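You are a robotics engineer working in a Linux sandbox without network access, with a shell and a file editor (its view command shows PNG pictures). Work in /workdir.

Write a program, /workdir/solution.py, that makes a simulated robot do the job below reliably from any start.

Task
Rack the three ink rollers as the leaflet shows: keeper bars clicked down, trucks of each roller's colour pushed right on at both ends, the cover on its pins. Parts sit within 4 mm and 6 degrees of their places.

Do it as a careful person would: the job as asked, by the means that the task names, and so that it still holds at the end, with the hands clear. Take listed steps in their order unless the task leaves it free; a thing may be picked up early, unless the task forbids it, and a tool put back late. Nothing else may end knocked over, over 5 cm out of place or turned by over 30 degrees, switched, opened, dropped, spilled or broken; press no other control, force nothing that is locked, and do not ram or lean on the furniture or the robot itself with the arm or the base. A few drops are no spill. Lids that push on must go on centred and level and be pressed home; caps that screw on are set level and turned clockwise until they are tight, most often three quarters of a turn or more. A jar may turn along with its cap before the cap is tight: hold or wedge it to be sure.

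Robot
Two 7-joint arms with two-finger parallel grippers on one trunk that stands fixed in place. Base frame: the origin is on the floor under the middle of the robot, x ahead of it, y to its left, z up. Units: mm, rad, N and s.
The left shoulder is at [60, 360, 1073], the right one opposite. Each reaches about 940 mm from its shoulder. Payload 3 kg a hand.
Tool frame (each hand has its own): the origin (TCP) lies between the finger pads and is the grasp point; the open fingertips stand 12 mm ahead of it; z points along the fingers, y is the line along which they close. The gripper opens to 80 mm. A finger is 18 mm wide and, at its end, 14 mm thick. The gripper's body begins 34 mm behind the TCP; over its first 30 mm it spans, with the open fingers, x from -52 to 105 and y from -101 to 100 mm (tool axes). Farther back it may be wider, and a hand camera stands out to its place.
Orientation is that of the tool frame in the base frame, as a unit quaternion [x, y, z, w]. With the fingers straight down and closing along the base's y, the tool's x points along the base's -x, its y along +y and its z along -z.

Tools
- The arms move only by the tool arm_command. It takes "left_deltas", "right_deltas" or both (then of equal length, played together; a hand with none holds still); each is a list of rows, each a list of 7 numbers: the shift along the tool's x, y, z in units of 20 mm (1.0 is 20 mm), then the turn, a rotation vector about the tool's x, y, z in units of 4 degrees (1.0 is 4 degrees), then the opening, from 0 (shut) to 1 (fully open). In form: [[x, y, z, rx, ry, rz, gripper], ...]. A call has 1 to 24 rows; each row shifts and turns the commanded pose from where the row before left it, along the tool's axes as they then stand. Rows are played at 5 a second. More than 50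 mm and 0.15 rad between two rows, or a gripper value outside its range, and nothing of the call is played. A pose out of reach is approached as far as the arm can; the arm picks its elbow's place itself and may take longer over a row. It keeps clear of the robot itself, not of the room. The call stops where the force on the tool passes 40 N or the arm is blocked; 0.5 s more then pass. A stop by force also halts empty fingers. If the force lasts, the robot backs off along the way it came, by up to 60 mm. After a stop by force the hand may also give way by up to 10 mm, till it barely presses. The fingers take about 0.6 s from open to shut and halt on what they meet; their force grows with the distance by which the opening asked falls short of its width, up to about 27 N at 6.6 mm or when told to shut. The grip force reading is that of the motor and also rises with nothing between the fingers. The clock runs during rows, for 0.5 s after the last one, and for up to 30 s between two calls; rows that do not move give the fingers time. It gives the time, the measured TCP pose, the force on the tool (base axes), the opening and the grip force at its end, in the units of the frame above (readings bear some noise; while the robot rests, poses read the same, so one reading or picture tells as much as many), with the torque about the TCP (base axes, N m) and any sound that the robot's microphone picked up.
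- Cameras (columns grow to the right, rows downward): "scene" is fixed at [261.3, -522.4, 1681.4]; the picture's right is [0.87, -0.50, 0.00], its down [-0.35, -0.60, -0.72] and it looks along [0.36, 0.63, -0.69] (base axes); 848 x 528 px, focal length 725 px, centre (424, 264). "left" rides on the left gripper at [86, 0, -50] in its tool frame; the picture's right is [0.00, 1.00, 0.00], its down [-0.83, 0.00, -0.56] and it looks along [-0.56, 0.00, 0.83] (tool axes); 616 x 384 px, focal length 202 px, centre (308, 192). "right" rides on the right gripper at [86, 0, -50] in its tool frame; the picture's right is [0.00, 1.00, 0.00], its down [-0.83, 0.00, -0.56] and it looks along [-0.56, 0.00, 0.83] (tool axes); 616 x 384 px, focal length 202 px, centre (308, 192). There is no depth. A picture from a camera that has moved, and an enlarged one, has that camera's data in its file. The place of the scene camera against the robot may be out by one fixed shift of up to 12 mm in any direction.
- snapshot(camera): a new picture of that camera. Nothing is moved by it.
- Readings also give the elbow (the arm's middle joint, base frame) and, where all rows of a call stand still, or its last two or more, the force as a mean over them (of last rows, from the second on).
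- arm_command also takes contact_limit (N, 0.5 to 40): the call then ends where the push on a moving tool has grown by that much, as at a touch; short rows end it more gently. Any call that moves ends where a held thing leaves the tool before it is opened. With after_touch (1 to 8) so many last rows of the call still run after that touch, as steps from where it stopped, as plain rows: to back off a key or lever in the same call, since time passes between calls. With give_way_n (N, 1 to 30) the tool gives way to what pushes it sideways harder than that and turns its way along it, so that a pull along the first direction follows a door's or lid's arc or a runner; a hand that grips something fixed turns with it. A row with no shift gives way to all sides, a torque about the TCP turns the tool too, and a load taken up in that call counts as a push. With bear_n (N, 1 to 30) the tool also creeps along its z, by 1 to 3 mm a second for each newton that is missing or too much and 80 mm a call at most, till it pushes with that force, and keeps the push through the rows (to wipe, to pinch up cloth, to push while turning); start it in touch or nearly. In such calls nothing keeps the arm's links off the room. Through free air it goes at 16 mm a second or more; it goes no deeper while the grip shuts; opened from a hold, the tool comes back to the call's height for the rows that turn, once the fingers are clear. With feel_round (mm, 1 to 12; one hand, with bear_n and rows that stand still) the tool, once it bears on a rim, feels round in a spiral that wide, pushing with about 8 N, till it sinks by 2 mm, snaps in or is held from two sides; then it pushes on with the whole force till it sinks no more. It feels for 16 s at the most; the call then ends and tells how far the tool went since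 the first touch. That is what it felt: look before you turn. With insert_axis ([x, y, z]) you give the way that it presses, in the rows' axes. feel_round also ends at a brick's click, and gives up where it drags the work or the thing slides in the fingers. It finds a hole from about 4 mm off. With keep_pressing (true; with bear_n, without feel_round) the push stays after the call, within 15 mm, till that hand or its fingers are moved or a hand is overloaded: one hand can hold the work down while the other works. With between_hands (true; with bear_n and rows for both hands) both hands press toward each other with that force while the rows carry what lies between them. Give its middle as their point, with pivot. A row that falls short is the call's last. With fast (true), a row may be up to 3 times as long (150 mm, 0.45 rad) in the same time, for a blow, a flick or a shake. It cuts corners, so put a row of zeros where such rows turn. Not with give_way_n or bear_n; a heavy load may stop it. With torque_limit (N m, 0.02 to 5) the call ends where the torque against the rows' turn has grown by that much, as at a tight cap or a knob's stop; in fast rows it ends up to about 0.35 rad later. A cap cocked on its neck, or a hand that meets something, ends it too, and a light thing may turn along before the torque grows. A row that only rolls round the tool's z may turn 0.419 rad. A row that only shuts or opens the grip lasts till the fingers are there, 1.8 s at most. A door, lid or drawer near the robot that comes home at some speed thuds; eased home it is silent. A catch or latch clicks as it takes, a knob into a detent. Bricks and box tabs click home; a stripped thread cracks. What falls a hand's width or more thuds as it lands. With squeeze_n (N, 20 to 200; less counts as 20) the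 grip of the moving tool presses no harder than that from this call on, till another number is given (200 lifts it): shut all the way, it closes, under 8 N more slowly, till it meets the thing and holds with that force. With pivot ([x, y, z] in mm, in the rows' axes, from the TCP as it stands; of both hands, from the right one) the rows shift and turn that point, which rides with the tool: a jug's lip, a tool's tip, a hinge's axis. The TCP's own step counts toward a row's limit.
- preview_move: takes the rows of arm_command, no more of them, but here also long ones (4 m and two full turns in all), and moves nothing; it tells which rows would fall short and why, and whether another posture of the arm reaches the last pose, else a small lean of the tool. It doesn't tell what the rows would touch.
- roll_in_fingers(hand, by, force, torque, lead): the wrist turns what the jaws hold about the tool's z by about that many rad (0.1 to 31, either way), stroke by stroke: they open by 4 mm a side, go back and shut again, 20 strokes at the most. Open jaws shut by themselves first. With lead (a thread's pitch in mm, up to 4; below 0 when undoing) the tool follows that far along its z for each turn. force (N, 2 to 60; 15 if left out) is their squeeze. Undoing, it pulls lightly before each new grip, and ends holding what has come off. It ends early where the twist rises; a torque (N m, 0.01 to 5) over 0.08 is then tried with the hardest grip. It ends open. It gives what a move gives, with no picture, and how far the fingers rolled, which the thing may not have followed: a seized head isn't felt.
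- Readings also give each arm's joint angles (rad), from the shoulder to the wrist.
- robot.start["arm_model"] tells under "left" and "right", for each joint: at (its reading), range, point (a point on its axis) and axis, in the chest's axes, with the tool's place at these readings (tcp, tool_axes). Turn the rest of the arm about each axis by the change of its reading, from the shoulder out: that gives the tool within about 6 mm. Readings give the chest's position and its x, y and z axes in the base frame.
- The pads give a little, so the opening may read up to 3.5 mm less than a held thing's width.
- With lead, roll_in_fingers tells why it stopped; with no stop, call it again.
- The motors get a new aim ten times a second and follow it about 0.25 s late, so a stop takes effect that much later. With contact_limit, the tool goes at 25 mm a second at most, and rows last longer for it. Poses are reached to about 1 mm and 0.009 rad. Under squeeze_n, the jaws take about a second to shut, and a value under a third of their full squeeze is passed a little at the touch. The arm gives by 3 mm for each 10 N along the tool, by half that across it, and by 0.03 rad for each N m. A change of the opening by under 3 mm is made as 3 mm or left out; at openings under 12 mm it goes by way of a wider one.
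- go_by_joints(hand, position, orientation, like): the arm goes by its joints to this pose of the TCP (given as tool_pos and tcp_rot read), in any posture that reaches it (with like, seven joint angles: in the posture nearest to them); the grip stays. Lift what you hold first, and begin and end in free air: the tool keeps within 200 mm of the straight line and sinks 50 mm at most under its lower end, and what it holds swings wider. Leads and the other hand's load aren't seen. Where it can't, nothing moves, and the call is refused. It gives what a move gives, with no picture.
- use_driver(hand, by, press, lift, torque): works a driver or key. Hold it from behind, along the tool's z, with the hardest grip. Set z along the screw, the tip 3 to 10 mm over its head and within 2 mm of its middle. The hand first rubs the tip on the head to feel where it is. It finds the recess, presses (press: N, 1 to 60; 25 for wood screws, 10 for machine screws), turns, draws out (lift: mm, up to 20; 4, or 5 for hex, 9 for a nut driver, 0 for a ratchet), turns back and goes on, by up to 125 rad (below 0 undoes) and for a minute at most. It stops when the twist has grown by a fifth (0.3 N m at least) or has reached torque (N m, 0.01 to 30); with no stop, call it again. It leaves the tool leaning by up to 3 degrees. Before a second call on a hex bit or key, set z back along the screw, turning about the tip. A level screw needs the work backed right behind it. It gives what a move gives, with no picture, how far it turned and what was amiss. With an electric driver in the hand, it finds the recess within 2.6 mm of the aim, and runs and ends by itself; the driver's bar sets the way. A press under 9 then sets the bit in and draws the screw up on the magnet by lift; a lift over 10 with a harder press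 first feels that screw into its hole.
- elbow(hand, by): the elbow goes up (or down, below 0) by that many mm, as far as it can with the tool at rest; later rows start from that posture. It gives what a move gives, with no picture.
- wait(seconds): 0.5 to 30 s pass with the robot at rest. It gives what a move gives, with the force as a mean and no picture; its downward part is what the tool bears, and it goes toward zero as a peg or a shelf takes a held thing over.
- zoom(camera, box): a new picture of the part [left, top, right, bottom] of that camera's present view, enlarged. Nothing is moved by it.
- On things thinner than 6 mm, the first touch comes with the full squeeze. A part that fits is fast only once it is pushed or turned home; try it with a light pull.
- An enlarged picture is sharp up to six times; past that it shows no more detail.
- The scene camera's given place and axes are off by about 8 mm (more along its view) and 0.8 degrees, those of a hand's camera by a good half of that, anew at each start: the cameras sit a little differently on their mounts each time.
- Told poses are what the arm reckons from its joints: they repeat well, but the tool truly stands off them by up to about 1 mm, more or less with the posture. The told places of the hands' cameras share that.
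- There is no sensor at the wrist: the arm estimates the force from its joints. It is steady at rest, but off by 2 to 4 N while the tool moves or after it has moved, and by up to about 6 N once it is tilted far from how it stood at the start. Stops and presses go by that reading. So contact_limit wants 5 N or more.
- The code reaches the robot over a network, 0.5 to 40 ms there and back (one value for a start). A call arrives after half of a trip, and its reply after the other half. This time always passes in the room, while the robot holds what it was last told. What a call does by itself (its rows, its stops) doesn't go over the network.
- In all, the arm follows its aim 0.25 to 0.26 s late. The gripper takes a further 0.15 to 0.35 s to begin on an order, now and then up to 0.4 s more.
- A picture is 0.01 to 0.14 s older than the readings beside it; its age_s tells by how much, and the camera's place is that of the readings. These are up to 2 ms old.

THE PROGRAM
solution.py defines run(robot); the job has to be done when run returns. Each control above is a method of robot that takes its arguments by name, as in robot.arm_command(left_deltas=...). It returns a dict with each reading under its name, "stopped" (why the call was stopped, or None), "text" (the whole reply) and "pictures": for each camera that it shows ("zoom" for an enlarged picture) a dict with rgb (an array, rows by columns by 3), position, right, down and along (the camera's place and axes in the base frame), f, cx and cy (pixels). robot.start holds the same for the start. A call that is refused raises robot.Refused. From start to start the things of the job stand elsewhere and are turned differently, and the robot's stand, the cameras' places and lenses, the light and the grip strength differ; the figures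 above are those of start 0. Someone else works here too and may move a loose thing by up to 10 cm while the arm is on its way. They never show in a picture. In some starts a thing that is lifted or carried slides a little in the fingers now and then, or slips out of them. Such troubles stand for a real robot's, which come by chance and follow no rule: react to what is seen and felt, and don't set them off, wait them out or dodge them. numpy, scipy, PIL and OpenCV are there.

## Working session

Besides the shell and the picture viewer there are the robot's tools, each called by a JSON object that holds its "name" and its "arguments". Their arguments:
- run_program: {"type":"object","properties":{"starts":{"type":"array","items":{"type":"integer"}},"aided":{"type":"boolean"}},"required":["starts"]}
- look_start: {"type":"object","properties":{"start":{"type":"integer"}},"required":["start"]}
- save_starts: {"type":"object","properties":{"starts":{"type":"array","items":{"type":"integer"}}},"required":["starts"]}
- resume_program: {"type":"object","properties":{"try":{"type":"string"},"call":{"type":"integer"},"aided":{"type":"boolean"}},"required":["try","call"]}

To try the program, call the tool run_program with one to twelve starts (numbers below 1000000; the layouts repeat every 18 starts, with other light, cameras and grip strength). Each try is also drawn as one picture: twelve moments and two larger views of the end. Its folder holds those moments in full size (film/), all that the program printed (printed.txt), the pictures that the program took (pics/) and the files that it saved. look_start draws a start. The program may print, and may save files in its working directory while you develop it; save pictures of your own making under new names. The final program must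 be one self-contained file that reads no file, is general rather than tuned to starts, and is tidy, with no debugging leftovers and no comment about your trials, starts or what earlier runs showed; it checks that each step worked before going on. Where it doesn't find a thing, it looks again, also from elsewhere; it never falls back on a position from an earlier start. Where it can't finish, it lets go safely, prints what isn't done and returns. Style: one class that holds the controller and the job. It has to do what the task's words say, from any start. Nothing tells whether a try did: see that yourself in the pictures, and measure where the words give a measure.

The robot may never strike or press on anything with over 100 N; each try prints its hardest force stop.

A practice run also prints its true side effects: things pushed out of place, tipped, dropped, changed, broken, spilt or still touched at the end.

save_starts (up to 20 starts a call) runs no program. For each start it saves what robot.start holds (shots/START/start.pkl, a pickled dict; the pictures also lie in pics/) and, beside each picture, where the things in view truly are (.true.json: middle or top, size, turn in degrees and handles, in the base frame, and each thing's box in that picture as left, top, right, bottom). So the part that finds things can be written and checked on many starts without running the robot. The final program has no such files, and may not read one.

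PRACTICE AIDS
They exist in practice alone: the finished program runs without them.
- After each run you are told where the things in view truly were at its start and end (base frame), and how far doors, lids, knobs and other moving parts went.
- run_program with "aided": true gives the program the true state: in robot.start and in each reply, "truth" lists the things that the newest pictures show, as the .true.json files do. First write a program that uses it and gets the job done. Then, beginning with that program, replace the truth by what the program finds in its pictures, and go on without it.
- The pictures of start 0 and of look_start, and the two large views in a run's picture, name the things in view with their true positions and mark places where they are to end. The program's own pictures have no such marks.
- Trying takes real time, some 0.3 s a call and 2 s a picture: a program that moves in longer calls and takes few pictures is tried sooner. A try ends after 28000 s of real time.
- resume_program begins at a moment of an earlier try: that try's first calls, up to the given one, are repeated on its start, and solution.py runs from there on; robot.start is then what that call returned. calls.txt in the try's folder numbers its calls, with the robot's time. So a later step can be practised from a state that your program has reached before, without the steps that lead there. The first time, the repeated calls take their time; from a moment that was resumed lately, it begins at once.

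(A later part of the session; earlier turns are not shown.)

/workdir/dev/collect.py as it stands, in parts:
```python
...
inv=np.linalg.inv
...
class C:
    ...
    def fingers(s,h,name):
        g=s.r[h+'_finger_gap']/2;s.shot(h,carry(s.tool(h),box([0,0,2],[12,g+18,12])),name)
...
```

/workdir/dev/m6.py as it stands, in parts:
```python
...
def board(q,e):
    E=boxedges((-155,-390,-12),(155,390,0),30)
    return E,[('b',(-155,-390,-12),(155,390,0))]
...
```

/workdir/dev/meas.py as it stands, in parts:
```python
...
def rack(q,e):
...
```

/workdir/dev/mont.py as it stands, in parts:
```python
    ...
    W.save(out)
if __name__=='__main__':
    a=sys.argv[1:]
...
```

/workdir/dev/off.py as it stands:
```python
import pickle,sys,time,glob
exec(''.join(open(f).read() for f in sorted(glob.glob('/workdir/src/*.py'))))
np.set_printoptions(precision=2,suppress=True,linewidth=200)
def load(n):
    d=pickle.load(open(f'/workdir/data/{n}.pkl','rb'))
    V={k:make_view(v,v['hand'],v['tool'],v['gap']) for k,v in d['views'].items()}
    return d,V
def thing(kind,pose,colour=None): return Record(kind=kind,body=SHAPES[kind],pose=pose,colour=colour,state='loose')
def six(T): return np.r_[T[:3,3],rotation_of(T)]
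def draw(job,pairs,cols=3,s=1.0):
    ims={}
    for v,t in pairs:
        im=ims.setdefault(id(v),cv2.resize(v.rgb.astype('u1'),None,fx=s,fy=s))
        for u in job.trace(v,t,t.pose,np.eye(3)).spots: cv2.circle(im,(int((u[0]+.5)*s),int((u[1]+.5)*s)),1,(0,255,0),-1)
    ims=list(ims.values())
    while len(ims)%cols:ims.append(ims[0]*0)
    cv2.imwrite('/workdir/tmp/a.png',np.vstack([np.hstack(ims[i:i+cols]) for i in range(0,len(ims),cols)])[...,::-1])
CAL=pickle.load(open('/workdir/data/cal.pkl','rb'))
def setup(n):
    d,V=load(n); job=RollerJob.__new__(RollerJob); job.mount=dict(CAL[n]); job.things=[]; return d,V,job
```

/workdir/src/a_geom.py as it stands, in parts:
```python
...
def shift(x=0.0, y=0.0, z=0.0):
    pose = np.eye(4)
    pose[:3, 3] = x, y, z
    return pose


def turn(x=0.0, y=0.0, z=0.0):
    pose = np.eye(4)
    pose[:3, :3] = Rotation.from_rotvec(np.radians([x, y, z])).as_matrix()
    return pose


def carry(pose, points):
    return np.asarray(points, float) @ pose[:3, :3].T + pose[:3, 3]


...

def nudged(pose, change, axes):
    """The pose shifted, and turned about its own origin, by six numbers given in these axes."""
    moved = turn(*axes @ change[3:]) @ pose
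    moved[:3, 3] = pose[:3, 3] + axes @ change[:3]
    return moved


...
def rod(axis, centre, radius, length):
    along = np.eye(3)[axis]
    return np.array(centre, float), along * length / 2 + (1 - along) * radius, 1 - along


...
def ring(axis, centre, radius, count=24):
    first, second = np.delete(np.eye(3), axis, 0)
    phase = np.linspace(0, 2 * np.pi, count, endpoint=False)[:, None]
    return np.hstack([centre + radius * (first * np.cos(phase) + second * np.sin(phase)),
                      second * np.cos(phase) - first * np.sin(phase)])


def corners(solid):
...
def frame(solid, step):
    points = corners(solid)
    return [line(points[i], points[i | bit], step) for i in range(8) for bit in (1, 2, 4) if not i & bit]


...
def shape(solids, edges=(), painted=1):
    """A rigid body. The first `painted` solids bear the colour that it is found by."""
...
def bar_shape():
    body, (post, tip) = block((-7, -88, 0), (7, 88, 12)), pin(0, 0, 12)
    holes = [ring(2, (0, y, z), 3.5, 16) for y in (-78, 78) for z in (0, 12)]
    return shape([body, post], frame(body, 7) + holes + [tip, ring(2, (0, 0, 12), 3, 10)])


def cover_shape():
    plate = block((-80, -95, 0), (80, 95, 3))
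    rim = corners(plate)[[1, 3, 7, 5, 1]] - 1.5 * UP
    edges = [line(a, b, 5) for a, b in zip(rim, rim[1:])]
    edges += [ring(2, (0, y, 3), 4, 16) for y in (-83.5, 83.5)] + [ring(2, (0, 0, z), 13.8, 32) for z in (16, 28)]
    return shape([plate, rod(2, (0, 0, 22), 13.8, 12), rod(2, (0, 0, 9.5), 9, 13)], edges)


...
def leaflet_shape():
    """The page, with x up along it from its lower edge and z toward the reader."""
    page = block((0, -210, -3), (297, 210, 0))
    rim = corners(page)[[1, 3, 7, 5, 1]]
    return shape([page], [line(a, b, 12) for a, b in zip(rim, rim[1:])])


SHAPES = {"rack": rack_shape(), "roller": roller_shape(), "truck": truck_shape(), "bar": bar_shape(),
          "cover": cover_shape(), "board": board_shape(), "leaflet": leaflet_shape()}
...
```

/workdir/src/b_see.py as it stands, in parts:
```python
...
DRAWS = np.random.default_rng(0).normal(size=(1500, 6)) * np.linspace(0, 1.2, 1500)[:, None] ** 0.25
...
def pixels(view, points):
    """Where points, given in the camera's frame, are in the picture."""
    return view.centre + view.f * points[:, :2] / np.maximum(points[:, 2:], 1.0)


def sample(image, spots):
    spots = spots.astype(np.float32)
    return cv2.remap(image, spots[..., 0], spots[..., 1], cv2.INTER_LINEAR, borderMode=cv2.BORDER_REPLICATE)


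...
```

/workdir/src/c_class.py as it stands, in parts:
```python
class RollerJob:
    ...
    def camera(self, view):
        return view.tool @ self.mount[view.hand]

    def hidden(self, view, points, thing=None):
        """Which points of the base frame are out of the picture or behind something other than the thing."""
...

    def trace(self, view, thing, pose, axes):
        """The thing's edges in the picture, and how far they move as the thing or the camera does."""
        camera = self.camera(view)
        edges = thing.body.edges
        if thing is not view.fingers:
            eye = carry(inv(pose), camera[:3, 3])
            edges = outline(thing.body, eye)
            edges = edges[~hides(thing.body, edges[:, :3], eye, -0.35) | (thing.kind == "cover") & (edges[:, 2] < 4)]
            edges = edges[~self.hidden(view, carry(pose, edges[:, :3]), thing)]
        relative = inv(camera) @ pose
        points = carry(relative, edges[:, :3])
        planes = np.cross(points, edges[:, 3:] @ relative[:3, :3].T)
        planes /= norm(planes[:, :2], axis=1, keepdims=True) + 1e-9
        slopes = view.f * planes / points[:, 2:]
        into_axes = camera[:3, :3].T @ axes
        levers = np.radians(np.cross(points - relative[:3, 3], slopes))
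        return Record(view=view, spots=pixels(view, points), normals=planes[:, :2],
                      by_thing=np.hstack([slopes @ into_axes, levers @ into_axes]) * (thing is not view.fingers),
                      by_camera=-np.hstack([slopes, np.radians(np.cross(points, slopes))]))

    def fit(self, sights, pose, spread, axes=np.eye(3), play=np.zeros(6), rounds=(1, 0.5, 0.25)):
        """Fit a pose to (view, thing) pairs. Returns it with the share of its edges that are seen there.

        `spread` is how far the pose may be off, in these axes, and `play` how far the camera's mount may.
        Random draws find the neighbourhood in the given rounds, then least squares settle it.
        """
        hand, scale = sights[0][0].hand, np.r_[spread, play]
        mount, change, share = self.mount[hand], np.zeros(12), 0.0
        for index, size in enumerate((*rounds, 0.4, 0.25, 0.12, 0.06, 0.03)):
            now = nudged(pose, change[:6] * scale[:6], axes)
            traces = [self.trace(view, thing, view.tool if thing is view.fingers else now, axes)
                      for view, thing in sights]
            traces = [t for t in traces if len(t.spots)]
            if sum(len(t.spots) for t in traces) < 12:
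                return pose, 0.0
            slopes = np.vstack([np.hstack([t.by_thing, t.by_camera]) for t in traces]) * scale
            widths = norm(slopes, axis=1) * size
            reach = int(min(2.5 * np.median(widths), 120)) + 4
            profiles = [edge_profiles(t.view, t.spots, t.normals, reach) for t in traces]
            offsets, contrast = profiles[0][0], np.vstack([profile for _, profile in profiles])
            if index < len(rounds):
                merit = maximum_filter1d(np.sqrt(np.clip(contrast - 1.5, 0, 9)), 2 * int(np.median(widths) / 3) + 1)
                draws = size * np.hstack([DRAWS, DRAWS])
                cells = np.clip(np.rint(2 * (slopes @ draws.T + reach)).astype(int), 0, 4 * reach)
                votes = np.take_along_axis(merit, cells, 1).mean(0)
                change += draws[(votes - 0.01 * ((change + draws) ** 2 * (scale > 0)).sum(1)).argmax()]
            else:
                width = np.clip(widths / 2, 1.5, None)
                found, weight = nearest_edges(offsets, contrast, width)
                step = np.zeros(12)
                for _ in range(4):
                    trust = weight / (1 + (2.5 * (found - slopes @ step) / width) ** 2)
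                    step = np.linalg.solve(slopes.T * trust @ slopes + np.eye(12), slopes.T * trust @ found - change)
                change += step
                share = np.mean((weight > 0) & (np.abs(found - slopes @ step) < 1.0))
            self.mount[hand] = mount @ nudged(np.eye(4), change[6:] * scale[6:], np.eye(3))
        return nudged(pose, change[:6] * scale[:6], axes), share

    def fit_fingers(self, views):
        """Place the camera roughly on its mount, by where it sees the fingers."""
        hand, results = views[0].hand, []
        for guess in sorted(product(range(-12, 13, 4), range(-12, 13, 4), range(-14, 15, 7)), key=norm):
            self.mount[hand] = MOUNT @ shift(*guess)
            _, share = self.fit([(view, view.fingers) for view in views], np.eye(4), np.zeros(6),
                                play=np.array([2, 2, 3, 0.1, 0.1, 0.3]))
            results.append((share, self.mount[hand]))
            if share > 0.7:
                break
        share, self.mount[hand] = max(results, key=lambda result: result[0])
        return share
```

View /workdir/tmp/a.png

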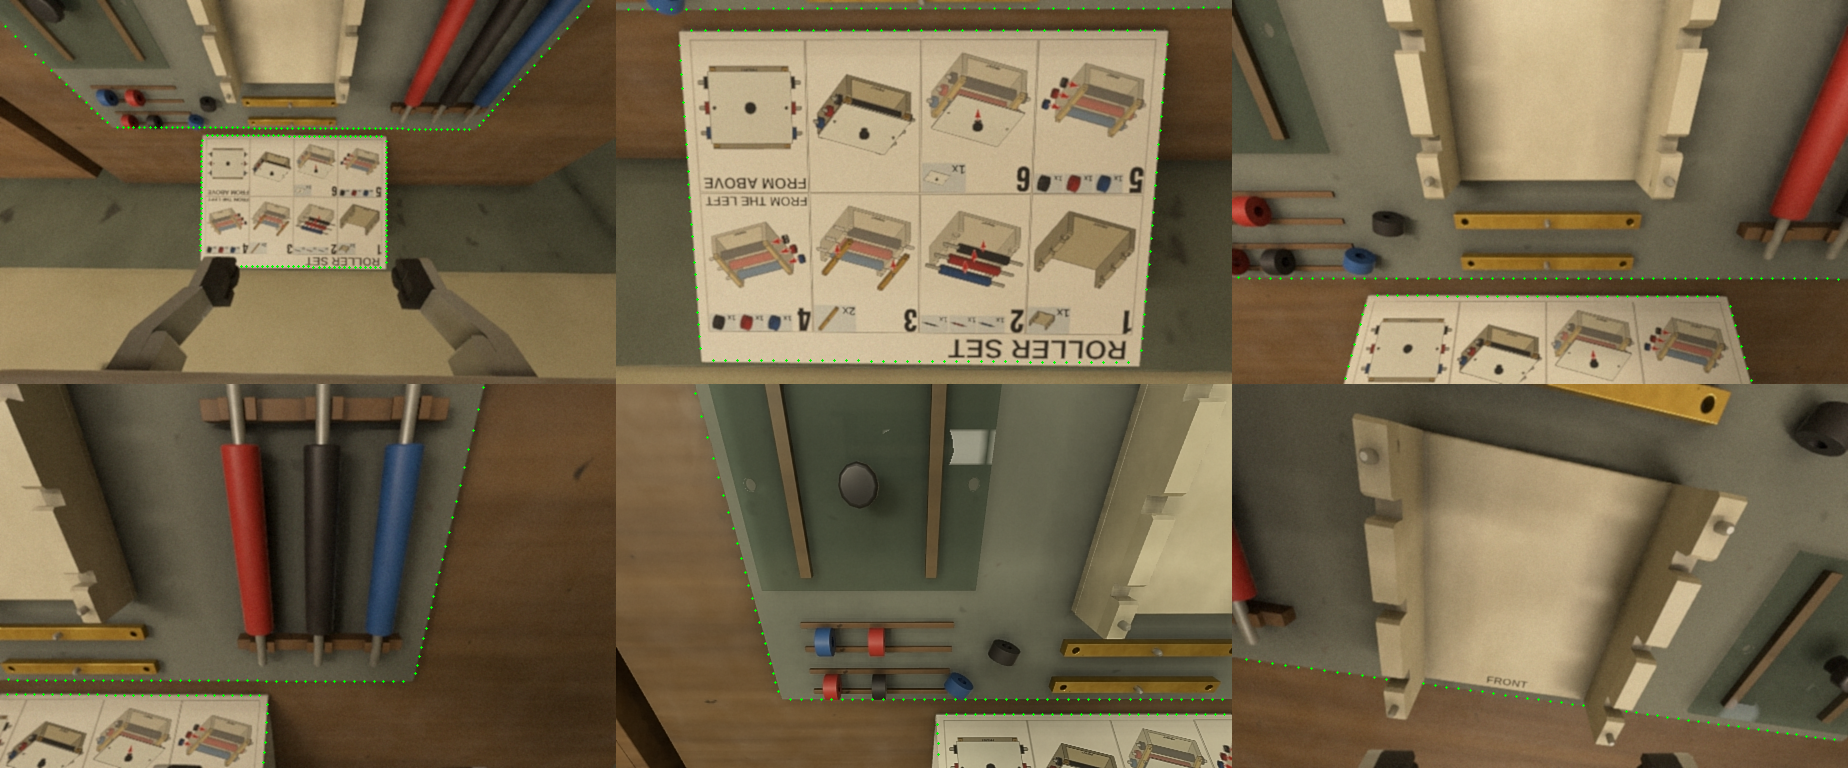

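```bash
cd /workdir; sed -i 's/(297, 210, 0)/(300, 210, 0)/' src/a_geom.py; cat > dev/t3.py <<'E'
exec(open('dev/off.py').read())
import matplotlib; matplotlib.use('Agg')
E
python dev/t3.py 2>&1 | tail -1; cat > dev/t3.py <<'E'
exec(open('dev/off.py').read())
S={};rng=np.random.default_rng(1);refs=[]
for n in range(18,36):
    d,V,job=setup(n); r=d['rack']; job.things=[thing('rack',shift(*r))]; row=[]
    for k in('wide','s0','s1','s2','L0','R0'):
        v=V[k]; im=cv2.GaussianBlur(v.rgb,(0,0),1)
        def get(P):
            P=np.array(P,float);P=P[~job.hidden(v,P)]
            return sample(im,pixels(v,carry(inv(job.camera(v)),P))[None])[0] if len(P) else np.zeros((0,3))
        U=lambda lo,hi,m=60:rng.uniform(lo,hi,(m,3))
        b=get(r+np.r_[U((-105,95,0),(195,170,0),200),U((-105,-175,0),(195,-95,0),200),U((95,-90,0),(120,90,0),50)]); ref=np.median(b,0); row.append(ref.round())
        def add(name,c): S.setdefault(name,[]).append(np.log((c+4)/(ref+4)))
        add('board',b); add('table',get(r+np.r_[U((-200,-380,-12),(-130,380,-12)),U((215,250,-12),(300,400,-12))])); add('rackfloor',get(r+U((-70,-70,12),(85,70,12))))
        add('rackwall',get(r+np.r_[U((-85,76.4,15),(85,76.4,50)),U((-85,-90.6,5),(85,-90.6,50))]))
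        add('rail',get(r+U((-47,190,21),(-43,200,21),5)));add('paper',get(carry(shift(*r)@shift(225,0,-6)@turn(y=-60),U((5,-120,0),(250,120,0)))))
        for t in d['truth']:
            c=np.array(t['centre']);nm=t['name']
            if 'truck' in nm: add(nm.split()[0],get(c+U((-3,-3,3),(3,3,7),10)))
            elif 'ink' in nm: add(nm.split()[0],get(c+U((-65,-9,0),(65,9,4),20)))
            elif 'bar' in nm and t['yaw']==0: add('brass',get(c+U((-3,15,-6),(3,65,0),20)))
            elif 'cover' in nm: add('cover',get(c+np.r_[U((-70,20,-11),(70,40,-11)),U((-70,-90,-11),(70,-68,-11))]));add('knob',get(c+U((-7,-7,14),(7,7,14),10)))
    if n<22:print(n,*row)
for k,v in S.items():
    v=np.vstack(v);f=np.c_[v[:,0]-v[:,1],v[:,2]-v[:,1],v[:,1]]
    print(f'{k:10}',*[np.percentile(f[:,i],[2,10,50,90,98]) for i in range(3)])
E
python dev/t3.py
```

```text
ModuleNotFoundError: No module named 'matplotlib'
18 [105. 105.  92.] [98. 97. 86.] [99. 98. 86.] [77. 75. 65.] [94. 93. 80.] [82. 81. 71.]
19 [108. 107.  92.] [97. 96. 82.] [88. 87. 75.] [90. 88. 74.] [94. 92. 78.] [101.  99.  84.]
20 [112. 112.  99.] [96. 96. 86.] [101. 101.  90.] [95. 96. 85.] [101. 101.  89.] [100. 102.  91.]
21 [141. 133. 114.] [135. 127. 109.] [131. 121. 103.] [113. 103.  84.] [131. 123. 105.] [110. 100.  81.]
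board      [-0.03 -0.01 -0.    0.02  0.08] [-0.12 -0.03 -0.    0.02  0.07] [-0.62 -0.25  0.    0.15  0.28]
table      [0.1  0.23 0.25 0.26 0.27] [-0.32 -0.3  -0.26 -0.21 -0.08] [-0.68 -0.59 -0.39 -0.3  -0.14]
rackfloor  [0.   0.03 0.06 0.07 0.08] [-0.11 -0.09 -0.05 -0.02  0.02] [0.   0.21 0.46 0.6  0.64]
rackwall   [0.04 0.05 0.07 0.09 0.1 ] [-0.17 -0.15 -0.09 -0.06 -0.04] [-0.14 -0.01  0.19  0.39  0.46]
rail       [-0.01  0.01  0.14  0.18  0.19] [-0.14 -0.1  -0.06  0.    0.02] [-0.8  -0.73 -0.45  0.    0.04]
paper      [-0.01  0.01  0.04  0.08  0.21] [-0.13 -0.05  0.01  0.04  0.1 ] [-0.23  0.14  0.51  0.62  0.66]
black      [0.03 0.04 0.07 0.1  0.12] [-0.08 -0.03  0.04  0.08  0.1 ] [-1.43 -1.29 -0.76 -0.27 -0.16]
red        [0.64 0.72 0.99 1.1  1.17] [-0.18 -0.12 -0.05  0.04  0.05] [-1.37 -1.04 -0.63 -0.16 -0.01]
blue       [-0.47 -0.44 -0.35 -0.22 -0.19] [0.39 0.42 0.5  0.54 0.56] [-0.84 -0.6  -0.27  0.07  0.22]
cover      [-0.11 -0.1  -0.08 -0.05 -0.04] [-0.08 -0.07 -0.04 -0.02 -0.01] [-0.5  -0.38 -0.19 -0.07 -0.01]
knob       [0.01 0.03 0.04 0.06 0.07] [0.01 0.03 0.06 0.08 0.09] [-0.74 -0.68 -0.53 -0.29 -0.09]
brass      [0.19 0.21 0.23 0.26 0.28] [-0.9  -0.85 -0.76 -0.67 -0.63] [-0.37 -0.17  0.06  0.2   0.26]
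```

```bash
cd /workdir; cat >> src/b_see.py <<'E'


# Mean and scatter of log(R / G), log(B / G) and log(G), all taken against the board's grey.
PAINTS = {"grey": ((0, 0, -0.05), (0.025, 0.03, 0.3)), "wood": ((0.23, -0.23, -0.4), (0.05, 0.07, 0.4)),
          "rail": ((0.14, -0.08, -0.45), (0.04, 0.05, 0.3)), "green": ((-0.08, -0.04, -0.2), (0.03, 0.03, 0.25)),
          "pale": ((0.06, -0.06, 0.35), (0.03, 0.05, 0.2)), "black": ((0.07, 0.04, -0.8), (0.035, 0.04, 0.45)),
          "red": ((0.95, -0.04, -0.6), (0.2, 0.1, 0.5)), "blue": ((-0.34, 0.49, -0.3), (0.1, 0.1, 0.4)),
          "brass": ((0.23, -0.76, 0.05), (0.06, 0.12, 0.3))}
INKS = ("black", "red", "blue")


def paint_map(view, grey):
    """For each pixel, the name of the nearest paint."""
    red, green, blue = np.log((cv2.GaussianBlur(view.rgb, (0, 0), 1.3) + 4) / (grey + 4)).transpose(2, 0, 1)
    tint = np.dstack([red - green, blue - green, green])
    misfit = [(((tint - mean) / scatter) ** 2).sum(2) / 2 + np.log(scatter).sum() for mean, scatter in PAINTS.values()]
    return np.array(list(PAINTS))[np.argmin(misfit, 0)]


def fill(size, outlines):
    """A mask of the convex hulls of these sets of pixels."""
    mask = np.zeros(size, np.uint8)
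    for spots in outlines:
        cv2.fillConvexPoly(mask, cv2.convexHull(np.rint(8 * np.clip(spots, -5000, 5000)).astype(np.int32)), 1, shift=3)
    return mask


def best_match(evidence, outlines, rim):
    """How well a silhouette matches the evidence (up to 1.5) at its best place, and the shift to there."""
    corner = np.vstack(outlines).min(0) - rim - 1
    inside = fill(np.ceil(np.vstack(outlines).max(0) - corner + rim + 2).astype(int)[::-1],
                  [spots - corner for spots in outlines])
    around = cv2.dilate(inside, np.ones((2 * rim + 1,) * 2)) - inside
    template = (inside / inside.sum() - 0.5 * around / around.sum()).astype(np.float32)
    _, score, _, place = cv2.minMaxLoc(cv2.filter2D(evidence, -1, template, borderType=cv2.BORDER_CONSTANT))
    return score, place - np.array(template.shape[::-1]) // 2 - corner


def headings(rest, first, last, step):
    return [turn(z=yaw) @ rest for yaw in range(first, last, step)]


# The ways a thing can rest on a level top. One pose of each group is tried against its edges.
RESTS = {"rack": [headings(np.eye(4), -88, 90, 4)],
         "roller": [headings(shift(z=14), 0, 180, 4)],
         "truck": [headings(shift(z=14), yaw, yaw + 30, 10) for yaw in range(0, 180, 30)] + [[shift(z=7) @ turn(x=90)]],
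         "bar": [headings(rest, 0, 180, 3) for rest in (np.eye(4), shift(-6, 0, 7) @ turn(y=90),
                                                        shift(6, 0, 7) @ turn(y=-90))],
         "cover": [[turn(z=yaw)] for yaw in range(0, 180, 10)]}
PARTS = [("roller", ink) for ink in INKS] + [("cover", "black"), ("bar", "brass")] + [("truck", ink) for ink in INKS]


def make_thing(kind, colour, pose, state="loose"):
    return Record(kind=kind, colour=colour, pose=pose, state=state, body=SHAPES[kind])
E
python - <<'E'
s=open('/workdir/src/a_geom.py').read()
s=s.replace("return shape([plate, rod(2, (0, 0, 22), 13.8, 12), rod(2, (0, 0, 9.5), 9, 13)], edges)","return shape([rod(2, (0, 0, 22), 13.8, 12), rod(2, (0, 0, 9.5), 9, 13), plate], edges, 2)")
open('/workdir/src/a_geom.py','w').write(s)
s=open('/workdir/src/c_class.py').read()
s=s.replace("range(-12, 13, 4), range(-12, 13, 4), range(-14, 15, 7)","range(-16, 17, 4), range(-12, 13, 4), range(-14, 15, 7)")
open('/workdir/src/c_class.py','w').write(s)
E
cat >> src/c_class.py <<'E'

    # ------------------------------------------------------------ finding

    def outlines(self, view, pose, point_sets):
        relative = inv(self.camera(view)) @ pose
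        return [pixels(view, carry(relative, points)) for points in point_sets]

    def cast(self, view, spot, height):
        """The point at this height that a pixel shows."""
        camera = self.camera(view)
        ray = camera[:3, :3] @ np.r_[(spot - view.centre) / view.f, 1]
        return camera[:3, 3] + ray * (height - camera[2, 3]) / min(ray[2], -0.05)

    def ground(self, point):
        """The height of the board or, beside it, of the table."""
        x, y, _ = carry(inv(self.board.pose), point)
        return self.board.pose[2, 3] - (0 if abs(x) < 155 and abs(y) < 390 else 12)

    def tops(self, view, spot):
        """The heights that something seen at this pixel may rest on."""
        if self.board is None:
            return [BENCH - 40, BENCH, BENCH + 40]
        base = self.rack.pose[2, 3]
        over = [base + height for height in (12, 45, 70)
                if np.abs(carry(inv(self.rack.pose), self.cast(view, spot, base + height + 10))[:2]).max() < 115]
        return [self.ground(self.cast(view, spot, base + 10))] + over

    def identify(self, view, thing, evidence, blob):
        """The pose of the thing that best explains a patch of its colour, with its merit."""
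        rows, columns = np.nonzero(blob)
        spot, middle = np.array([columns.mean(), rows.mean()]), np.vstack(thing.body.painted).mean(0)
        best, best_merit = None, 0.0
        for top in self.tops(view, spot):
            depth = carry(inv(self.camera(view)), self.cast(view, spot, top + 10))[2]
            zoom = min(1.0, depth / view.f)
            if not 10 < depth < 700 or len(rows) < 0.3 * fill(blob.shape, self.outlines(
                    view, shift(*self.cast(view, spot, top + 10) - middle), thing.body.painted)).sum():
                continue
            margin = 25 * view.f / depth
            low = np.maximum([columns.min() - margin, rows.min() - margin], 0).astype(int)
            window = cv2.resize(evidence[low[1]:int(rows.max() + margin), low[0]:int(columns.max() + margin)],
                                None, fx=zoom, fy=zoom, interpolation=cv2.INTER_AREA)
            guesses = []
            for group in RESTS[thing.kind]:
                matches = []
                for rest in group:
                    centre = carry(rest, middle)
                    pose = shift(*self.cast(view, spot, top + centre[2]) - centre) @ rest
                    outlines = self.outlines(view, pose, thing.body.painted)
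                    score, offset = best_match(window, [(o - low + 0.5) * zoom - 0.5 for o in outlines], 3)
                    matches.append((score, shift(*self.cast(view, spot + offset / zoom, top + centre[2]) - centre) @ rest))
                guesses.append(max(matches, key=lambda match: match[0]))
            for score, pose in guesses:
                if score > max(0.7, max(score for score, _ in guesses) - 0.2):
                    pose, share = self.fit([(view, thing)], pose, np.array(SPREADS[thing.kind]))
                    if share > 0.45 and share + score / 2 > best_merit:
                        best, best_merit = pose, share + score / 2
        return best, best_merit

    def find(self, view, parts):
        """All things of these kinds and colours that the picture shows, other than those known and kept."""
        paints, size = paint_map(view, self.grey[view.hand]), view.rgb.shape[:2]
        unseen = fill(size, self.outlines(view, view.tool, [corners(s) for s in view.fingers.body.solids]))
        for other in self.things:
            if other.kind == "leaflet" or other.colour in INKS + ("brass",):
                unseen |= fill(size, self.outlines(view, other.pose, other.body.painted))
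        unseen = cv2.dilate(unseen, np.ones((5, 5))) > 0
        found = []
        for kind, colour in parts:
            tried = np.zeros(size, bool)
            while True:
                patches = cv2.morphologyEx(((paints == colour) & ~unseen & ~tried).astype(np.uint8),
                                           cv2.MORPH_OPEN, np.ones((3, 3)))
                count, labels, stats, _ = cv2.connectedComponentsWithStats(patches)
                if count < 2 or stats[1:, 4].max() < 60:
                    break
                blob = labels == 1 + stats[1:, 4].argmax()
                thing = make_thing(kind, colour, None)
                evidence = np.where(unseen, 0, np.where(paints == colour, 1, -1)).astype(np.float32)
                thing.pose, thing.merit = self.identify(view, thing, evidence, blob)
                if thing.pose is not None:
                    found.append(thing)
                    covered = fill(size, self.outlines(view, thing.pose, thing.body.painted))
                    unseen |= cv2.dilate(covered, np.ones((5, 5))) > 0
                if not (unseen & blob).any():
                    tried |= blob
        return found
E
cat >> src/b_see.py <<'E'


BENCH = 750.0  # a bench's usual height, where the search for the rack begins
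SPREADS = {"rack": (10, 10, 15, 0.3, 0.3, 3), "roller": (4, 4, 5, 1.5, 1.5, 2), "truck": (1.5, 1.5, 1.5, 2, 2, 10),
           "bar": (2.5, 2.5, 1.5, 0.5, 0.5, 1.5), "cover": (3, 3, 5, 0.5, 0.5, 4)}
E
cat > dev/t4.py <<'E'
exec(open('dev/off.py').read())
def grey(job,v):
    P=carry(job.board.pose,np.array(list(product(range(-140,141,10),range(-370,371,10),[0])))); P=P[~job.hidden(v,P,job.board)]
    return np.median(sample(v.rgb,pixels(v,carry(inv(job.camera(v)),P))[None])[0],0)
def world(n):
    d,V,job=setup(n); r=d['rack']
    job.rack=make_thing('rack','pale',shift(*r),'fixed'); job.board=make_thing('board','grey',shift(*r)@shift(45),'fixed')
    lt=[t for t in d['last'] if 'leaf' in t['name']][0]
    job.leaflet=make_thing('leaflet','pale',shift(*lt['centre'][:2],746)@turn(z=lt['yaw']+90)@shift(-97.5)@turn(y=-60),'fixed')
    job.things=[job.rack,job.board,job.leaflet]; job.grey={'left':grey(job,V['s0']),'right':grey(job,V['s2'])}
    return d,V,job
if __name__=='__main__':
  for n in map(int,sys.argv[1:] or range(18,36)):
    d,V,job=world(n); t0=time.time(); pairs=[]; seen=set(); out=[]
    for k in('s0','s1','s2'):
        F=job.find(V[k],PARTS)
        for t in F:
            c=carry(t.pose,[0,0,{'cover':14,'bar':10}.get(t.kind,0)]); pairs.append((V[k],t))
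            cand=[(norm(c-x['centre']),i) for i,x in enumerate(d['truth']) if x['name'].endswith(t.kind) and (t.kind in('bar','cover') or t.colour in x['name'])]
            e,i=min(cand); x=d['truth'][i]
            if e<8: seen.add(i)
            if e>4.5 or t.merit<1.2 or (t.kind=='bar' and (t.pose[2,2]>.5)!=(x['centre'][2]>761)) or (t.kind=='truck' and abs(t.pose[2,1])>.2): out.append(f'{k}:{t.colour} {t.kind} e{e:.1f} m{t.merit:.2f} {c-d["rack"]}')
    miss=[x['name'] for i,x in enumerate(d['truth']) if i not in seen and 'rack' not in x['name'] and 'board' not in x['name']]
    print(n,round(time.time()-t0,1),'MISS' if miss else '',*miss,'|',*out)
    draw(job,pairs)
E
python dev/t4.py
```

```text
18 9.1  | s0:red roller e11.5 m1.25 [ 48.02 221.18  12.51] s0:black cover e141.6 m0.97 [ 116.09 -217.09    8.49] s1:black roller e5.0 m1.23 [ 45.57 274.19  16.07]
19 8.5  | s0:red roller e12.4 m1.31 [ 47.87 220.31  10.7 ] s1:black roller e5.3 m1.18 [ 45.96 273.04  15.85] s2:black cover e165.6 m1.05 [ 120.01 -178.2     9.67]
20 8.2  | s0:red roller e12.9 m1.13 [ 52.21 221.24  13.2 ] s0:black cover e141.5 m1.03 [ 115.37 -215.79    9.05]
21 7.7 MISS black roller truck roller leaflet | s0:red roller e12.0 m1.26 [ 49.07 221.25  12.39] s1:black roller e4.7 m1.19 [ 46.21 274.11  16.42] s1:brass bar e9.3 m1.30 [145.28  33.6    7.22] s2:black cover e194.2 m0.98 [  81.21 -109.12    8.48]
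22 7.8  | s0:red roller e10.5 m1.36 [ 46.43 220.27  12.72] s2:black cover e160.7 m1.13 [  85.87 -151.36   12.81]
23 7.2 MISS roller leaflet | s0:red roller e12.3 m1.31 [ 47.92 221.45  11.66] s0:black cover e176.6 m0.99 [ 165.44 -266.19    6.79] s1:black roller e4.9 m1.22 [ 44.77 274.02  16.08] s2:black truck e1.1 m1.19 [  99.06 -123.98   13.52]
24 8.0 MISS black roller truck roller leaflet | s0:red roller e10.9 m1.39 [ 48.32 220.94  13.35] s0:black truck e443.3 m1.03 [110.79 278.5   16.74] s2:black cover e194.0 m1.03 [ 145.63 -165.05    7.69] s2:black cover e178.0 m0.89 [ 167.57 -286.04   11.74] s2:black truck e189.5 m1.18 [ -33.27 -207.21   14.28]
25 7.9  | s0:red roller e11.0 m1.29 [ 47.03 220.76  12.53] s0:black cover e173.2 m0.99 [ 145.   -203.43   11.11] s0:black cover e180.5 m0.93 [ 169.95 -267.87   14.5 ] s0:brass bar e8.3 m1.36 [185.8   79.27   6.38] s2:black truck e1.9 m1.17 [ 145.57 -206.78   14.03]
26 8.4  | s0:red roller e11.4 m1.36 [ 48.45 220.65  12.37] s0:black cover e171.4 m1.10 [ 101.29 -150.15   10.83] s0:black cover e179.1 m0.96 [ 167.98 -266.      8.  ] s0:black truck e427.9 m0.98 [116.41 273.64  13.86]
27 8.1 MISS black ink roller | s0:red roller e13.2 m1.29 [ 48.47 222.12  11.25] s1:black roller e12.4 m1.20 [ 45.05 273.7    8.64] s2:black cover e186.2 m1.20 [ 124.79 -152.65    5.68] s2:black truck e168.7 m1.17 [ -29.35 -202.54   13.99]
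28 8.0  | s0:red roller e12.4 m1.41 [ 47.99 221.29  11.45] s0:black cover e560.4 m1.05 [107.1  267.89   8.78] s0:black cover e181.1 m0.93 [ 170.52 -267.37   13.89] s1:black roller e4.8 m1.29 [ 45.67 274.52  16.3 ] s2:black cover e216.3 m1.06 [ 142.06 -126.66   10.  ] s2:black truck e200.9 m1.21 [ -38.53 -206.8    13.89]
29 6.9 MISS dust cover | s0:red roller e11.7 m1.35 [ 48.23 221.29  12.37] s0:black cover e190.2 m1.07 [ 124.28 -146.37    4.7 ] s2:black cover e16.9 m1.44 [  -8.2  -281.57    5.32] s2:black truck e1.0 m1.19 [ 127.   -149.04   14.05]
30 7.3 MISS dust cover | s0:red roller e12.3 m1.35 [ 47.57 221.29  11.37] s0:black cover e137.9 m1.03 [ 113.43 -222.52   -0.02] s1:black roller e5.5 m1.25 [ 45.21 274.02  15.51] s2:black cover e19.1 m1.35 [ -10.02 -281.01    2.92]
31 8.1 MISS black roller truck | s0:red roller e10.3 m1.31 [ 46.83 220.16  12.97] s0:black cover e188.2 m0.98 [ 169.24 -225.05    5.13] s0:black cover e177.3 m0.95 [ 140.05 -186.62    7.58] s0:brass bar e8.2 m1.38 [170.14  33.14   6.15] s1:brass bar e8.8 m1.35 [170.75  32.92   6.31] s2:black cover e175.6 m0.91 [ 143.18 -195.35    8.  ] s2:brass bar e7.9 m1.22 [169.83  34.61   6.56]
32 7.3  | s0:red roller e12.3 m1.34 [ 48.75 221.21  11.77] s0:black cover e158.6 m1.13 [ 120.95 -191.23   10.25] s0:black cover e179.4 m0.94 [ 168.44 -266.22    9.98] s1:black roller e4.7 m1.28 [ 45.86 274.44  16.4 ]
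33 7.1  | s0:red roller e10.1 m1.32 [ 46.41 218.86  12.3 ] s0:black cover e187.4 m1.18 [ 124.87 -151.11    4.47]
34 7.9 MISS black roller truck | s0:red roller e11.7 m1.25 [ 48.37 220.99  12.21] s0:black cover e166.4 m0.99 [  89.58 -147.32    9.65] s0:black cover e178.7 m0.99 [ 168.17 -266.83   16.28] s1:black roller e5.1 m1.43 [ 45.34 274.61  15.98] s2:black cover e158.9 m1.02 [  89.12 -156.49    9.59] s2:black truck e133.5 m1.24 [ -30.58 -206.9    13.77]
35 8.1  | s0:black cover e168.0 m1.17 [ 128.06 -185.02    9.96] s0:red truck e495.0 m1.05 [114.07 219.92  13.76] s1:black roller e5.3 m1.30 [ 45.1  274.82  15.74]
```

```bash
cd /workdir; python - <<'E'
import re
s=open('/workdir/src/a_geom.py').read()
s=s.replace('''def nudged(pose, change, axes):
    """The pose shifted, and turned about its own origin, by six numbers given in these axes."""
    moved = turn(*axes @ change[3:]) @ pose
    moved[:3, 3] = pose[:3, 3] + axes @ change[:3]
    return moved
''','''def nudged(pose, change):
    """The pose shifted by the first three numbers, and turned about its own origin by the last three."""
    moved = turn(*change[3:]) @ pose
    moved[:3, 3] = pose[:3, 3] + change[:3]
    return moved


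def doubt(spread, axes=np.eye(4)):
    """How far a pose may be off along and about the axes of another, as six independent nudges."""
    return np.kron(np.eye(2), axes[:3, :3]) * spread
''')
s=s.replace("return shape([body, post], frame(body, 7) + holes + [tip, ring(2, (0, 0, 12), 3, 10)])","return shape([body, post], frame(body, 8) + holes + [tip, ring(2, (0, 0, 12), 3, 16)])")
open('/workdir/src/a_geom.py','w').write(s)
s=open('/workdir/src/c_class.py').read()
s=s.replace("def trace(self, view, thing, pose, axes):","def trace(self, view, thing, pose):")
s=s.replace("into_axes = camera[:3, :3].T @ axes","back = camera[:3, :3].T").replace("slopes @ into_axes, levers @ into_axes","slopes @ back, levers @ back")
s=s.replace("def fit(self, sights, pose, spread, axes=np.eye(3), play=np.zeros(6), rounds=(1, 0.5, 0.25)):","def fit(self, sights, pose, unsure, play=(0,) * 6, rounds=(1, 0.5, 0.25)):")
s=s.replace("`spread` is how far the pose may be off, in these axes, and `play` how far the camera's mount may.","`unsure` is the doubt about the pose, and `play` how far the camera may be off on its mount.")
s=s.replace("hand, scale = sights[0][0].hand, np.r_[spread, play]","hand, free = sights[0][0].hand, np.r_[unsure.any(0), play] > 0")
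s=s.replace("nudged(pose, change[:6] * scale[:6], axes)","nudged(pose, unsure @ change[:6])")
s=s.replace("""            traces = [self.trace(view, thing, view.tool if thing is view.fingers else now, axes)
                      for view, thing in sights]""","""            traces = [self.trace(view, thing, view.tool if thing is view.fingers else now) for view, thing in sights]""")
s=s.replace("np.vstack([np.hstack([t.by_thing, t.by_camera]) for t in traces]) * scale","np.vstack([np.hstack([t.by_thing @ unsure, t.by_camera * play]) for t in traces])")
s=s.replace("draws = size * np.hstack([DRAWS, DRAWS])","draws = size * np.hstack([DRAWS, DRAWS]) * free").replace("((change + draws) ** 2 * (scale > 0))","((change + draws) ** 2)")
s=s.replace("nudged(np.eye(4), change[6:] * scale[6:], np.eye(3))","nudged(np.eye(4), change[6:] * play)")
s=s.replace("""np.eye(4), np.zeros(6),
                                play=np.array([2, 2, 3, 0.1, 0.1, 0.3]))""","""np.eye(4), doubt(0),
                                play=(2, 2, 3, 0.1, 0.1, 0.3))""")
s=s.replace("""                    pose, share = self.fit([(view, thing)], pose, np.array(SPREADS[thing.kind]))
""","""                    unsure, sight = doubt(SPREADS[thing.kind]), pose[:3, 3] - self.camera(view)[:3, 3]
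                    unsure[:3, 2] = sight / sight[2] * unsure[2, 2]
                    pose, share = self.fit([(view, thing)], pose, unsure)
                    if DEBUG: print('   ',thing.colour,thing.kind,six(pose),round(score,2),round(share,2))
""")
s=s.replace("""                thing.pose, thing.merit = self.identify(view, thing, evidence, blob)
""","""                if not (blob[[0, -1]].any() or blob[:, [0, -1]].any()):
                    thing.pose, thing.merit = self.identify(view, thing, evidence, blob)
""")
s=s.replace("if share > 0.45 and","if share > (0.65 if thing.kind == \"cover\" else 0.45) and")
open('/workdir/src/c_class.py','w').write(s)
s=open('/workdir/src/b_see.py').read()
s=s.replace('''"brass": ((0.23, -0.76, 0.05), (0.06, 0.12, 0.3))}''','''"brass": ((0.23, -0.76, 0.05), (0.06, 0.12, 0.3)), "glare": ((0.02, 0.07, 0.25), (0.04, 0.06, 0.25))}''')
s=s.replace('''"roller": (4, 4, 5, 1.5, 1.5, 2), "truck": (1.5, 1.5, 1.5, 2, 2, 10),
           "bar": (2.5, 2.5, 1.5, 0.5, 0.5, 1.5), "cover": (3, 3, 5, 0.5, 0.5, 4)}''','''"roller": (2.5, 2.5, 8, 1, 1, 2), "truck": (1.2, 1.2, 4, 2, 2, 10),
           "bar": (2, 2, 3, 0.5, 0.5, 1.5), "cover": (2, 2, 8, 0.5, 0.5, 4)}''').replace("(10, 10, 15, 0.3, 0.3, 3)","(6, 6, 20, 0.3, 0.3, 3)")
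open('/workdir/src/b_see.py','w').write(s)
s=open('/workdir/dev/off.py').read()
s=s.replace("t.pose,np.eye(3))","t.pose)")+"import os;DEBUG=os.environ.get('D')\n"
open('/workdir/dev/off.py','w').write(s)
s=open('/workdir/dev/t4.py').read()
s=s.replace("and 'board' not in x['name']","and 'board' not in x['name'] and 'leaf' not in x['name'] and 'cover' not in x['name']")
open('/workdir/dev/t4.py','w').write(s)
E
python dev/t4.py; D=1 python dev/t4.py 31 | grep -E "bar"
```

```text
18 4.3 MISS black roller truck | s0:black truck e7.3 m1.41 [ 120.96 -229.73    8.73] s0:black truck e8.6 m1.41 [ 174.98 -281.04    8.65] s1:black roller e3.8 m1.08 [ 45.62 274.48  17.28] s2:red truck e5.9 m1.58 [ 121.78 -276.96    9.23] s2:red truck e4.6 m1.50 [ 174.3  -326.65   10.32] s2:blue truck e7.0 m1.66 [ 185.19 -147.46    8.47] s2:blue truck e5.4 m1.57 [ 121.38 -326.94    9.61]
19 4.5 MISS black roller truck black roller truck | s0:black truck e13.8 m1.41 [ 176.8  -285.46    6.44] s1:black roller e4.0 m1.13 [ 45.94 273.09  17.2 ] s2:black truck e9.2 m1.56 [ 128.55 -174.04    6.55] s2:red truck e4.8 m1.44 [ 175.24 -324.9    10.42] s2:blue truck e7.6 m1.69 [ 177.72 -177.66    8.54]
20 4.5  | s0:black truck e5.4 m1.45 [ 120.64 -228.29   10.03] s0:black truck e6.9 m1.46 [ 174.5  -279.77    9.73] s1:black roller e5.5 m1.01 [ 45.99 279.04  18.92] s2:red truck e4.8 m1.56 [ 175.43 -325.19   10.71] s2:blue truck e7.6 m1.67 [ 151.18 -119.66    8.54]
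21 4.8 MISS black roller truck | s0:brass bar e6.9 m1.25 [180.88  -0.65   6.48] s0:black truck e12.4 m1.42 [ 179.05 -283.85    6.91] s0:blue truck e8.1 m1.67 [ 175.95 -146.88    8.82] s1:black roller e3.2 m1.16 [ 46.17 274.25  18.01] s2:black truck e6.9 m1.58 [  85.3  -102.59    8.45]
22 4.8 MISS black roller truck black roller truck | s0:black truck e10.4 m1.39 [ 176.59 -282.53    8.46] s0:blue truck e4.8 m1.57 [ 161.34 -126.16   10.45] s1:black roller e3.7 m1.14 [ 44.67 274.2   17.33] s2:black cover e162.4 m1.16 [  87.22 -150.39   10.34] s2:black truck e161.7 m1.13 [  -5.36 -279.63   16.07] s2:red truck e5.5 m1.51 [ 122.69 -274.13   10.02] s2:red truck e5.4 m1.48 [ 176.09 -324.14   10.61] s2:blue truck e7.0 m1.70 [ 162.56 -119.98    9.57] s2:blue truck e5.0 m1.57 [ 122.59 -324.5    10.55]
23 3.7 MISS black roller truck | s0:black truck e9.5 m1.45 [ 173.57 -282.11    7.89] s0:black truck e5.3 m1.35 [  98.92 -125.36    9.22] s0:blue truck e8.8 m1.70 [ 165.97 -174.      7.03] s1:black roller e5.4 m0.95 [ 44.69 278.76  18.38] s2:black truck e5.5 m1.20 [ 100.91 -121.78    9.03] s2:red truck e5.0 m1.40 [ 174.82 -326.68   10.19]
24 4.2 MISS black roller truck | s0:black truck e8.0 m1.38 [ 155.59 -165.61    7.95] s2:black truck e8.6 m1.59 [ 154.85 -160.25    6.8 ] s2:black truck e5.7 m1.44 [ 175.81 -287.88   10.06] s2:red truck e5.9 m1.63 [ 122.12 -260.97    8.46]
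25 3.8 MISS black roller truck black roller truck | s0:black cover e173.6 m1.16 [ 146.16 -205.46    8.44] s0:black truck e9.1 m1.44 [ 176.37 -281.12    8.21] s1:brass bar e10.1 m1.30 [187.16  78.02   5.61] s2:red truck e5.3 m1.67 [  96.33 -272.9     8.96] s2:red truck e4.5 m1.52 [ 174.65 -326.43   10.04]
26 3.8 MISS black roller truck | s0:black truck e7.1 m1.43 [ 104.99 -157.49    8.19] s0:black truck e8.2 m1.43 [ 175.23 -280.56    8.89] s0:blue truck e4.6 m1.62 [ 157.98 -142.01   10.39] s1:black roller e5.6 m1.08 [ 45.16 279.    18.51] s2:red truck e5.1 m1.61 [ 122.38 -276.4    10.43] s2:blue truck e7.0 m1.72 [ 160.28 -138.27    8.71] s2:blue truck e4.7 m1.56 [ 122.1  -326.41   10.8 ]
27 3.9 MISS black roller truck | s0:black truck e6.4 m1.32 [ 132.72 -152.19    8.19] s0:black truck e9.5 m1.33 [ 175.03 -280.73    6.98] s0:blue truck e8.0 m1.64 [ 173.88 -194.71    7.56] s1:black roller e4.4 m1.17 [ 45.3  274.32  16.65] s2:black cover e193.4 m1.12 [ 130.71 -149.73   -2.81] s2:red truck e5.0 m1.64 [ 121.22 -275.27    9.53] s2:blue truck e4.8 m1.69 [ 173.31 -189.87    9.96]
28 3.9 MISS black ink roller | s0:black truck e5.1 m1.29 [ 147.   -127.34    9.96] s1:black roller e16.7 m1.16 [ 52.31 273.74   5.99] s2:black cover e218.6 m1.15 [ 143.84 -125.4     7.28] s2:red truck e4.8 m1.43 [ 175.06 -312.39   10.4 ]
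29 4.2  | s0:black cover e190.2 m1.07 [ 125.72 -148.35    1.48] s0:black truck e7.0 m1.38 [ 173.44 -279.47    8.75] s0:blue truck e4.7 m1.64 [ 168.36 -155.05   10.05] s2:black truck e4.6 m1.08 [ 129.04 -147.31    9.95] s2:red truck e4.6 m1.61 [ 122.19 -261.08    9.95] s2:blue truck e8.8 m1.63 [ 172.15 -151.43    7.06]
30 2.9 MISS black roller truck black roller truck | s0:black truck e10.8 m1.36 [ 122.04 -231.75    6.19] s0:black truck e12.1 m1.35 [ 176.53 -283.17    6.27] s0:blue truck e4.9 m1.52 [ 158.83 -172.61   10.34] s1:black roller e4.8 m1.03 [ 44.88 277.89  18.25] s2:blue truck e8.4 m1.72 [ 160.03 -166.68    6.87]
31 4.7  | s0:black truck e7.1 m1.51 [ 175.66 -238.1     9.88] s0:black truck e6.5 m1.47 [ 147.08 -196.53    9.01] s2:black truck e7.5 m1.52 [ 176.64 -233.33    8.49] s2:blue truck e6.5 m1.55 [ 193.89 -172.31    9.03]
32 3.7 MISS black ink roller black roller truck black roller truck | s0:black cover e158.7 m1.26 [ 122.67 -194.5     5.86] s0:black truck e8.4 m1.41 [ 175.84 -280.68    9.23] s1:black roller e9.5 m1.16 [ 46.58 274.52  30.35] s2:red truck e5.2 m1.41 [ 175.34 -325.23   10.03] s2:blue truck e9.5 m1.69 [ 153.45 -114.92    6.69]
33 2.8  | s0:black truck e7.2 m1.41 [ 131.33 -156.62    8.61] s0:black truck e2.6 m1.12 [ 171.22 -274.75   16.45] s2:red truck e5.5 m1.52 [ 175.23 -326.12    9.72] s2:blue truck e6.5 m1.64 [ 178.88 -144.29    9.04]
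34 3.5 MISS black roller truck | s0:black truck e6.7 m1.44 [ 174.64 -279.81   10.09] s0:blue truck e5.7 m1.61 [ 147.11 -192.56   10.01] s2:black truck e8.5 m1.44 [  95.42 -151.12    6.79] s2:red truck e4.9 m1.41 [ 175.43 -325.85   10.54] s2:blue truck e7.8 m1.71 [ 149.55 -187.48    7.89] s2:blue truck e5.0 m1.50 [ 121.81 -325.83    9.99]
35 4.3 MISS black roller truck black roller truck blue ink roller | s0:black cover e168.0 m1.22 [ 129.88 -188.44    5.1 ] s0:black truck e9.1 m1.46 [ 177.   -281.12    8.02] s0:blue truck e7.7 m1.68 [ 152.01 -135.22    7.67] s1:blue roller e11.1 m1.43 [ 49.06 336.87  11.02]
    brass bar [732.05 159.67 751.19   0.01  -0.19   0.09] 1.06 0.92
    brass bar [725.48 159.39 758.68  -0.16  90.13   0.16] 1.17 0.66
    brass bar [737.53 159.31 758.74   0.11 -89.88   0.12] 1.17 0.68
    brass bar [768.95 193.88 752.2    0.19   0.02 173.72] 1.0 0.53
    brass bar [ 774.41  192.77  757.21 -124.28    6.56  123.96] 1.07 0.79
    brass bar [762.26 194.21 757.8  123.97  -6.67 124.27] 1.07 0.75
    brass bar [770.4  192.08 750.43   0.31   0.09 173.9 ] 0.97 0.69
    brass bar [ 775.02  192.28  757.89 -124.32    6.93  123.84] 0.99 0.84
    brass bar [762.38 194.37 758.63 124.05  -6.77 124.18] 0.99 0.76
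```

```bash
cd /workdir; cat > dev/t5.py <<'E'
exec(open('dev/t4.py').read().split("if __name__")[0])
def edge_profiles(view, spots, normals, reach):
    offsets = np.arange(-reach - 0.5, reach + 0.6, 0.5)
    across = spots[:, None] + offsets[:, None] * normals[:, None]
    along = (normals[:, ::-1] * (-1, 1))[:, None]
    tones = sum(sample(view.tones, across + step * along) for step in (-2, 0, 2)) / 3
    return offsets[1:-1], norm(tones[:, 2:] - tones[:, :-2], axis=2)
for g in(.5,1,1.6,2.2):
  Z={}
  for n in range(18,36,2):
    d,V,job=world(n)
    for k in('s1','s2','L0'):
        v=V[k]; v.tones=cv2.GaussianBlur((80/g*((v.rgb+4)/100)**g).astype('f4'),(0,0),.8)
        for x in d['truth']:
            kind=x['name'].split()[-1]
            if (kind=='truck' and x['yaw']==-90 and k=='s2') or (kind=='roller' and k=='s1') or (kind=='rack' and k=='L0'):
                p=shift(*x['centre'])@turn(z=90*(kind=='roller'))@shift(z=-37*(kind=='rack')); t=make_thing(kind,'',p) if kind!='rack' else job.rack
                u=doubt((2,2,6,.3,.3,2));s=p[:3,3]-job.camera(v)[:3,3];u[:3,2]=s/s[2]*6
                q,sh=job.fit([(v,t)],p,u,rounds=()); Z.setdefault(x['name'],[]).append([q[2,3]-p[2,3],sh])
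  print(g,*[f"{k.replace(' roller','')}:{np.mean(v,0)[0]:.1f}±{np.std(v,0)[0]:.1f}({np.mean(v,0)[1]:.2f})" for k,v in Z.items()])
E
python dev/t5.py
```

```text
0.5 black ink:-2.4±0.3(0.79) red ink:-1.5±0.4(0.87) blue ink:-2.0±0.3(0.92) black truck:-4.8±2.3(0.82) red truck:-5.2±1.1(0.84) blue truck:-4.4±1.4(0.89) roller rack:0.2±0.2(0.93)
1 black ink:-2.3±0.3(0.78) red ink:-1.6±0.3(0.86) blue ink:-2.2±0.3(0.90) black truck:-4.3±2.1(0.80) red truck:-5.3±1.2(0.82) blue truck:-4.5±1.4(0.87) roller rack:0.2±0.2(0.93)
1.6 black ink:-2.2±0.2(0.71) red ink:-1.9±0.3(0.84) blue ink:-2.4±0.3(0.86) black truck:-3.4±2.1(0.78) red truck:-5.7±2.1(0.80) blue truck:-4.8±1.2(0.84) roller rack:0.2±0.2(0.93)
2.2 black ink:-2.0±0.2(0.56) red ink:-2.3±0.3(0.82) blue ink:-2.7±0.3(0.66) black truck:-2.6±1.8(0.75) red truck:-5.7±2.2(0.79) blue truck:-5.1±1.2(0.77) roller rack:0.1±0.2(0.94)
```

```bash
cd /workdir; ls runs/009_start8/*.png runs/010_start8/*.png runs/008_start8/*.png | tr '\n' ' '; python - <<'E'
import pickle,cv2,numpy as np,glob
fs=sorted(glob.glob('runs/009_start8/*.pkl'))[:6]
ims=[pickle.load(open(f,'rb'))['rgb'] for f in fs];print(fs)
cv2.imwrite('tmp/a.png',np.vstack([np.hstack(ims[:3]),np.hstack(ims[3:6])])[...,::-1])
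E
```

```text
runs/008_start8/bar390.png runs/008_start8/bar400.png runs/008_start8/barD390.png runs/008_start8/barD400.png runs/008_start8/bars.png runs/008_start8/film.png runs/009_start8/film.png runs/009_start8/tA0.png runs/009_start8/tA1.png runs/009_start8/tA2.png runs/009_start8/tB0.png runs/009_start8/tB1.png runs/009_start8/tB2.png runs/009_start8/tC0.png runs/009_start8/tC1.png runs/009_start8/tC2.png runs/009_start8/trucks.png runs/010_start8/cov.png runs/010_start8/cov2.png runs/010_start8/film.png ['runs/009_start8/tA0.pkl', 'runs/009_start8/tA1.pkl', 'runs/009_start8/tA2.pkl', 'runs/009_start8/tB0.pkl', 'runs/009_start8/tB1.pkl', 'runs/009_start8/tB2.pkl']
```

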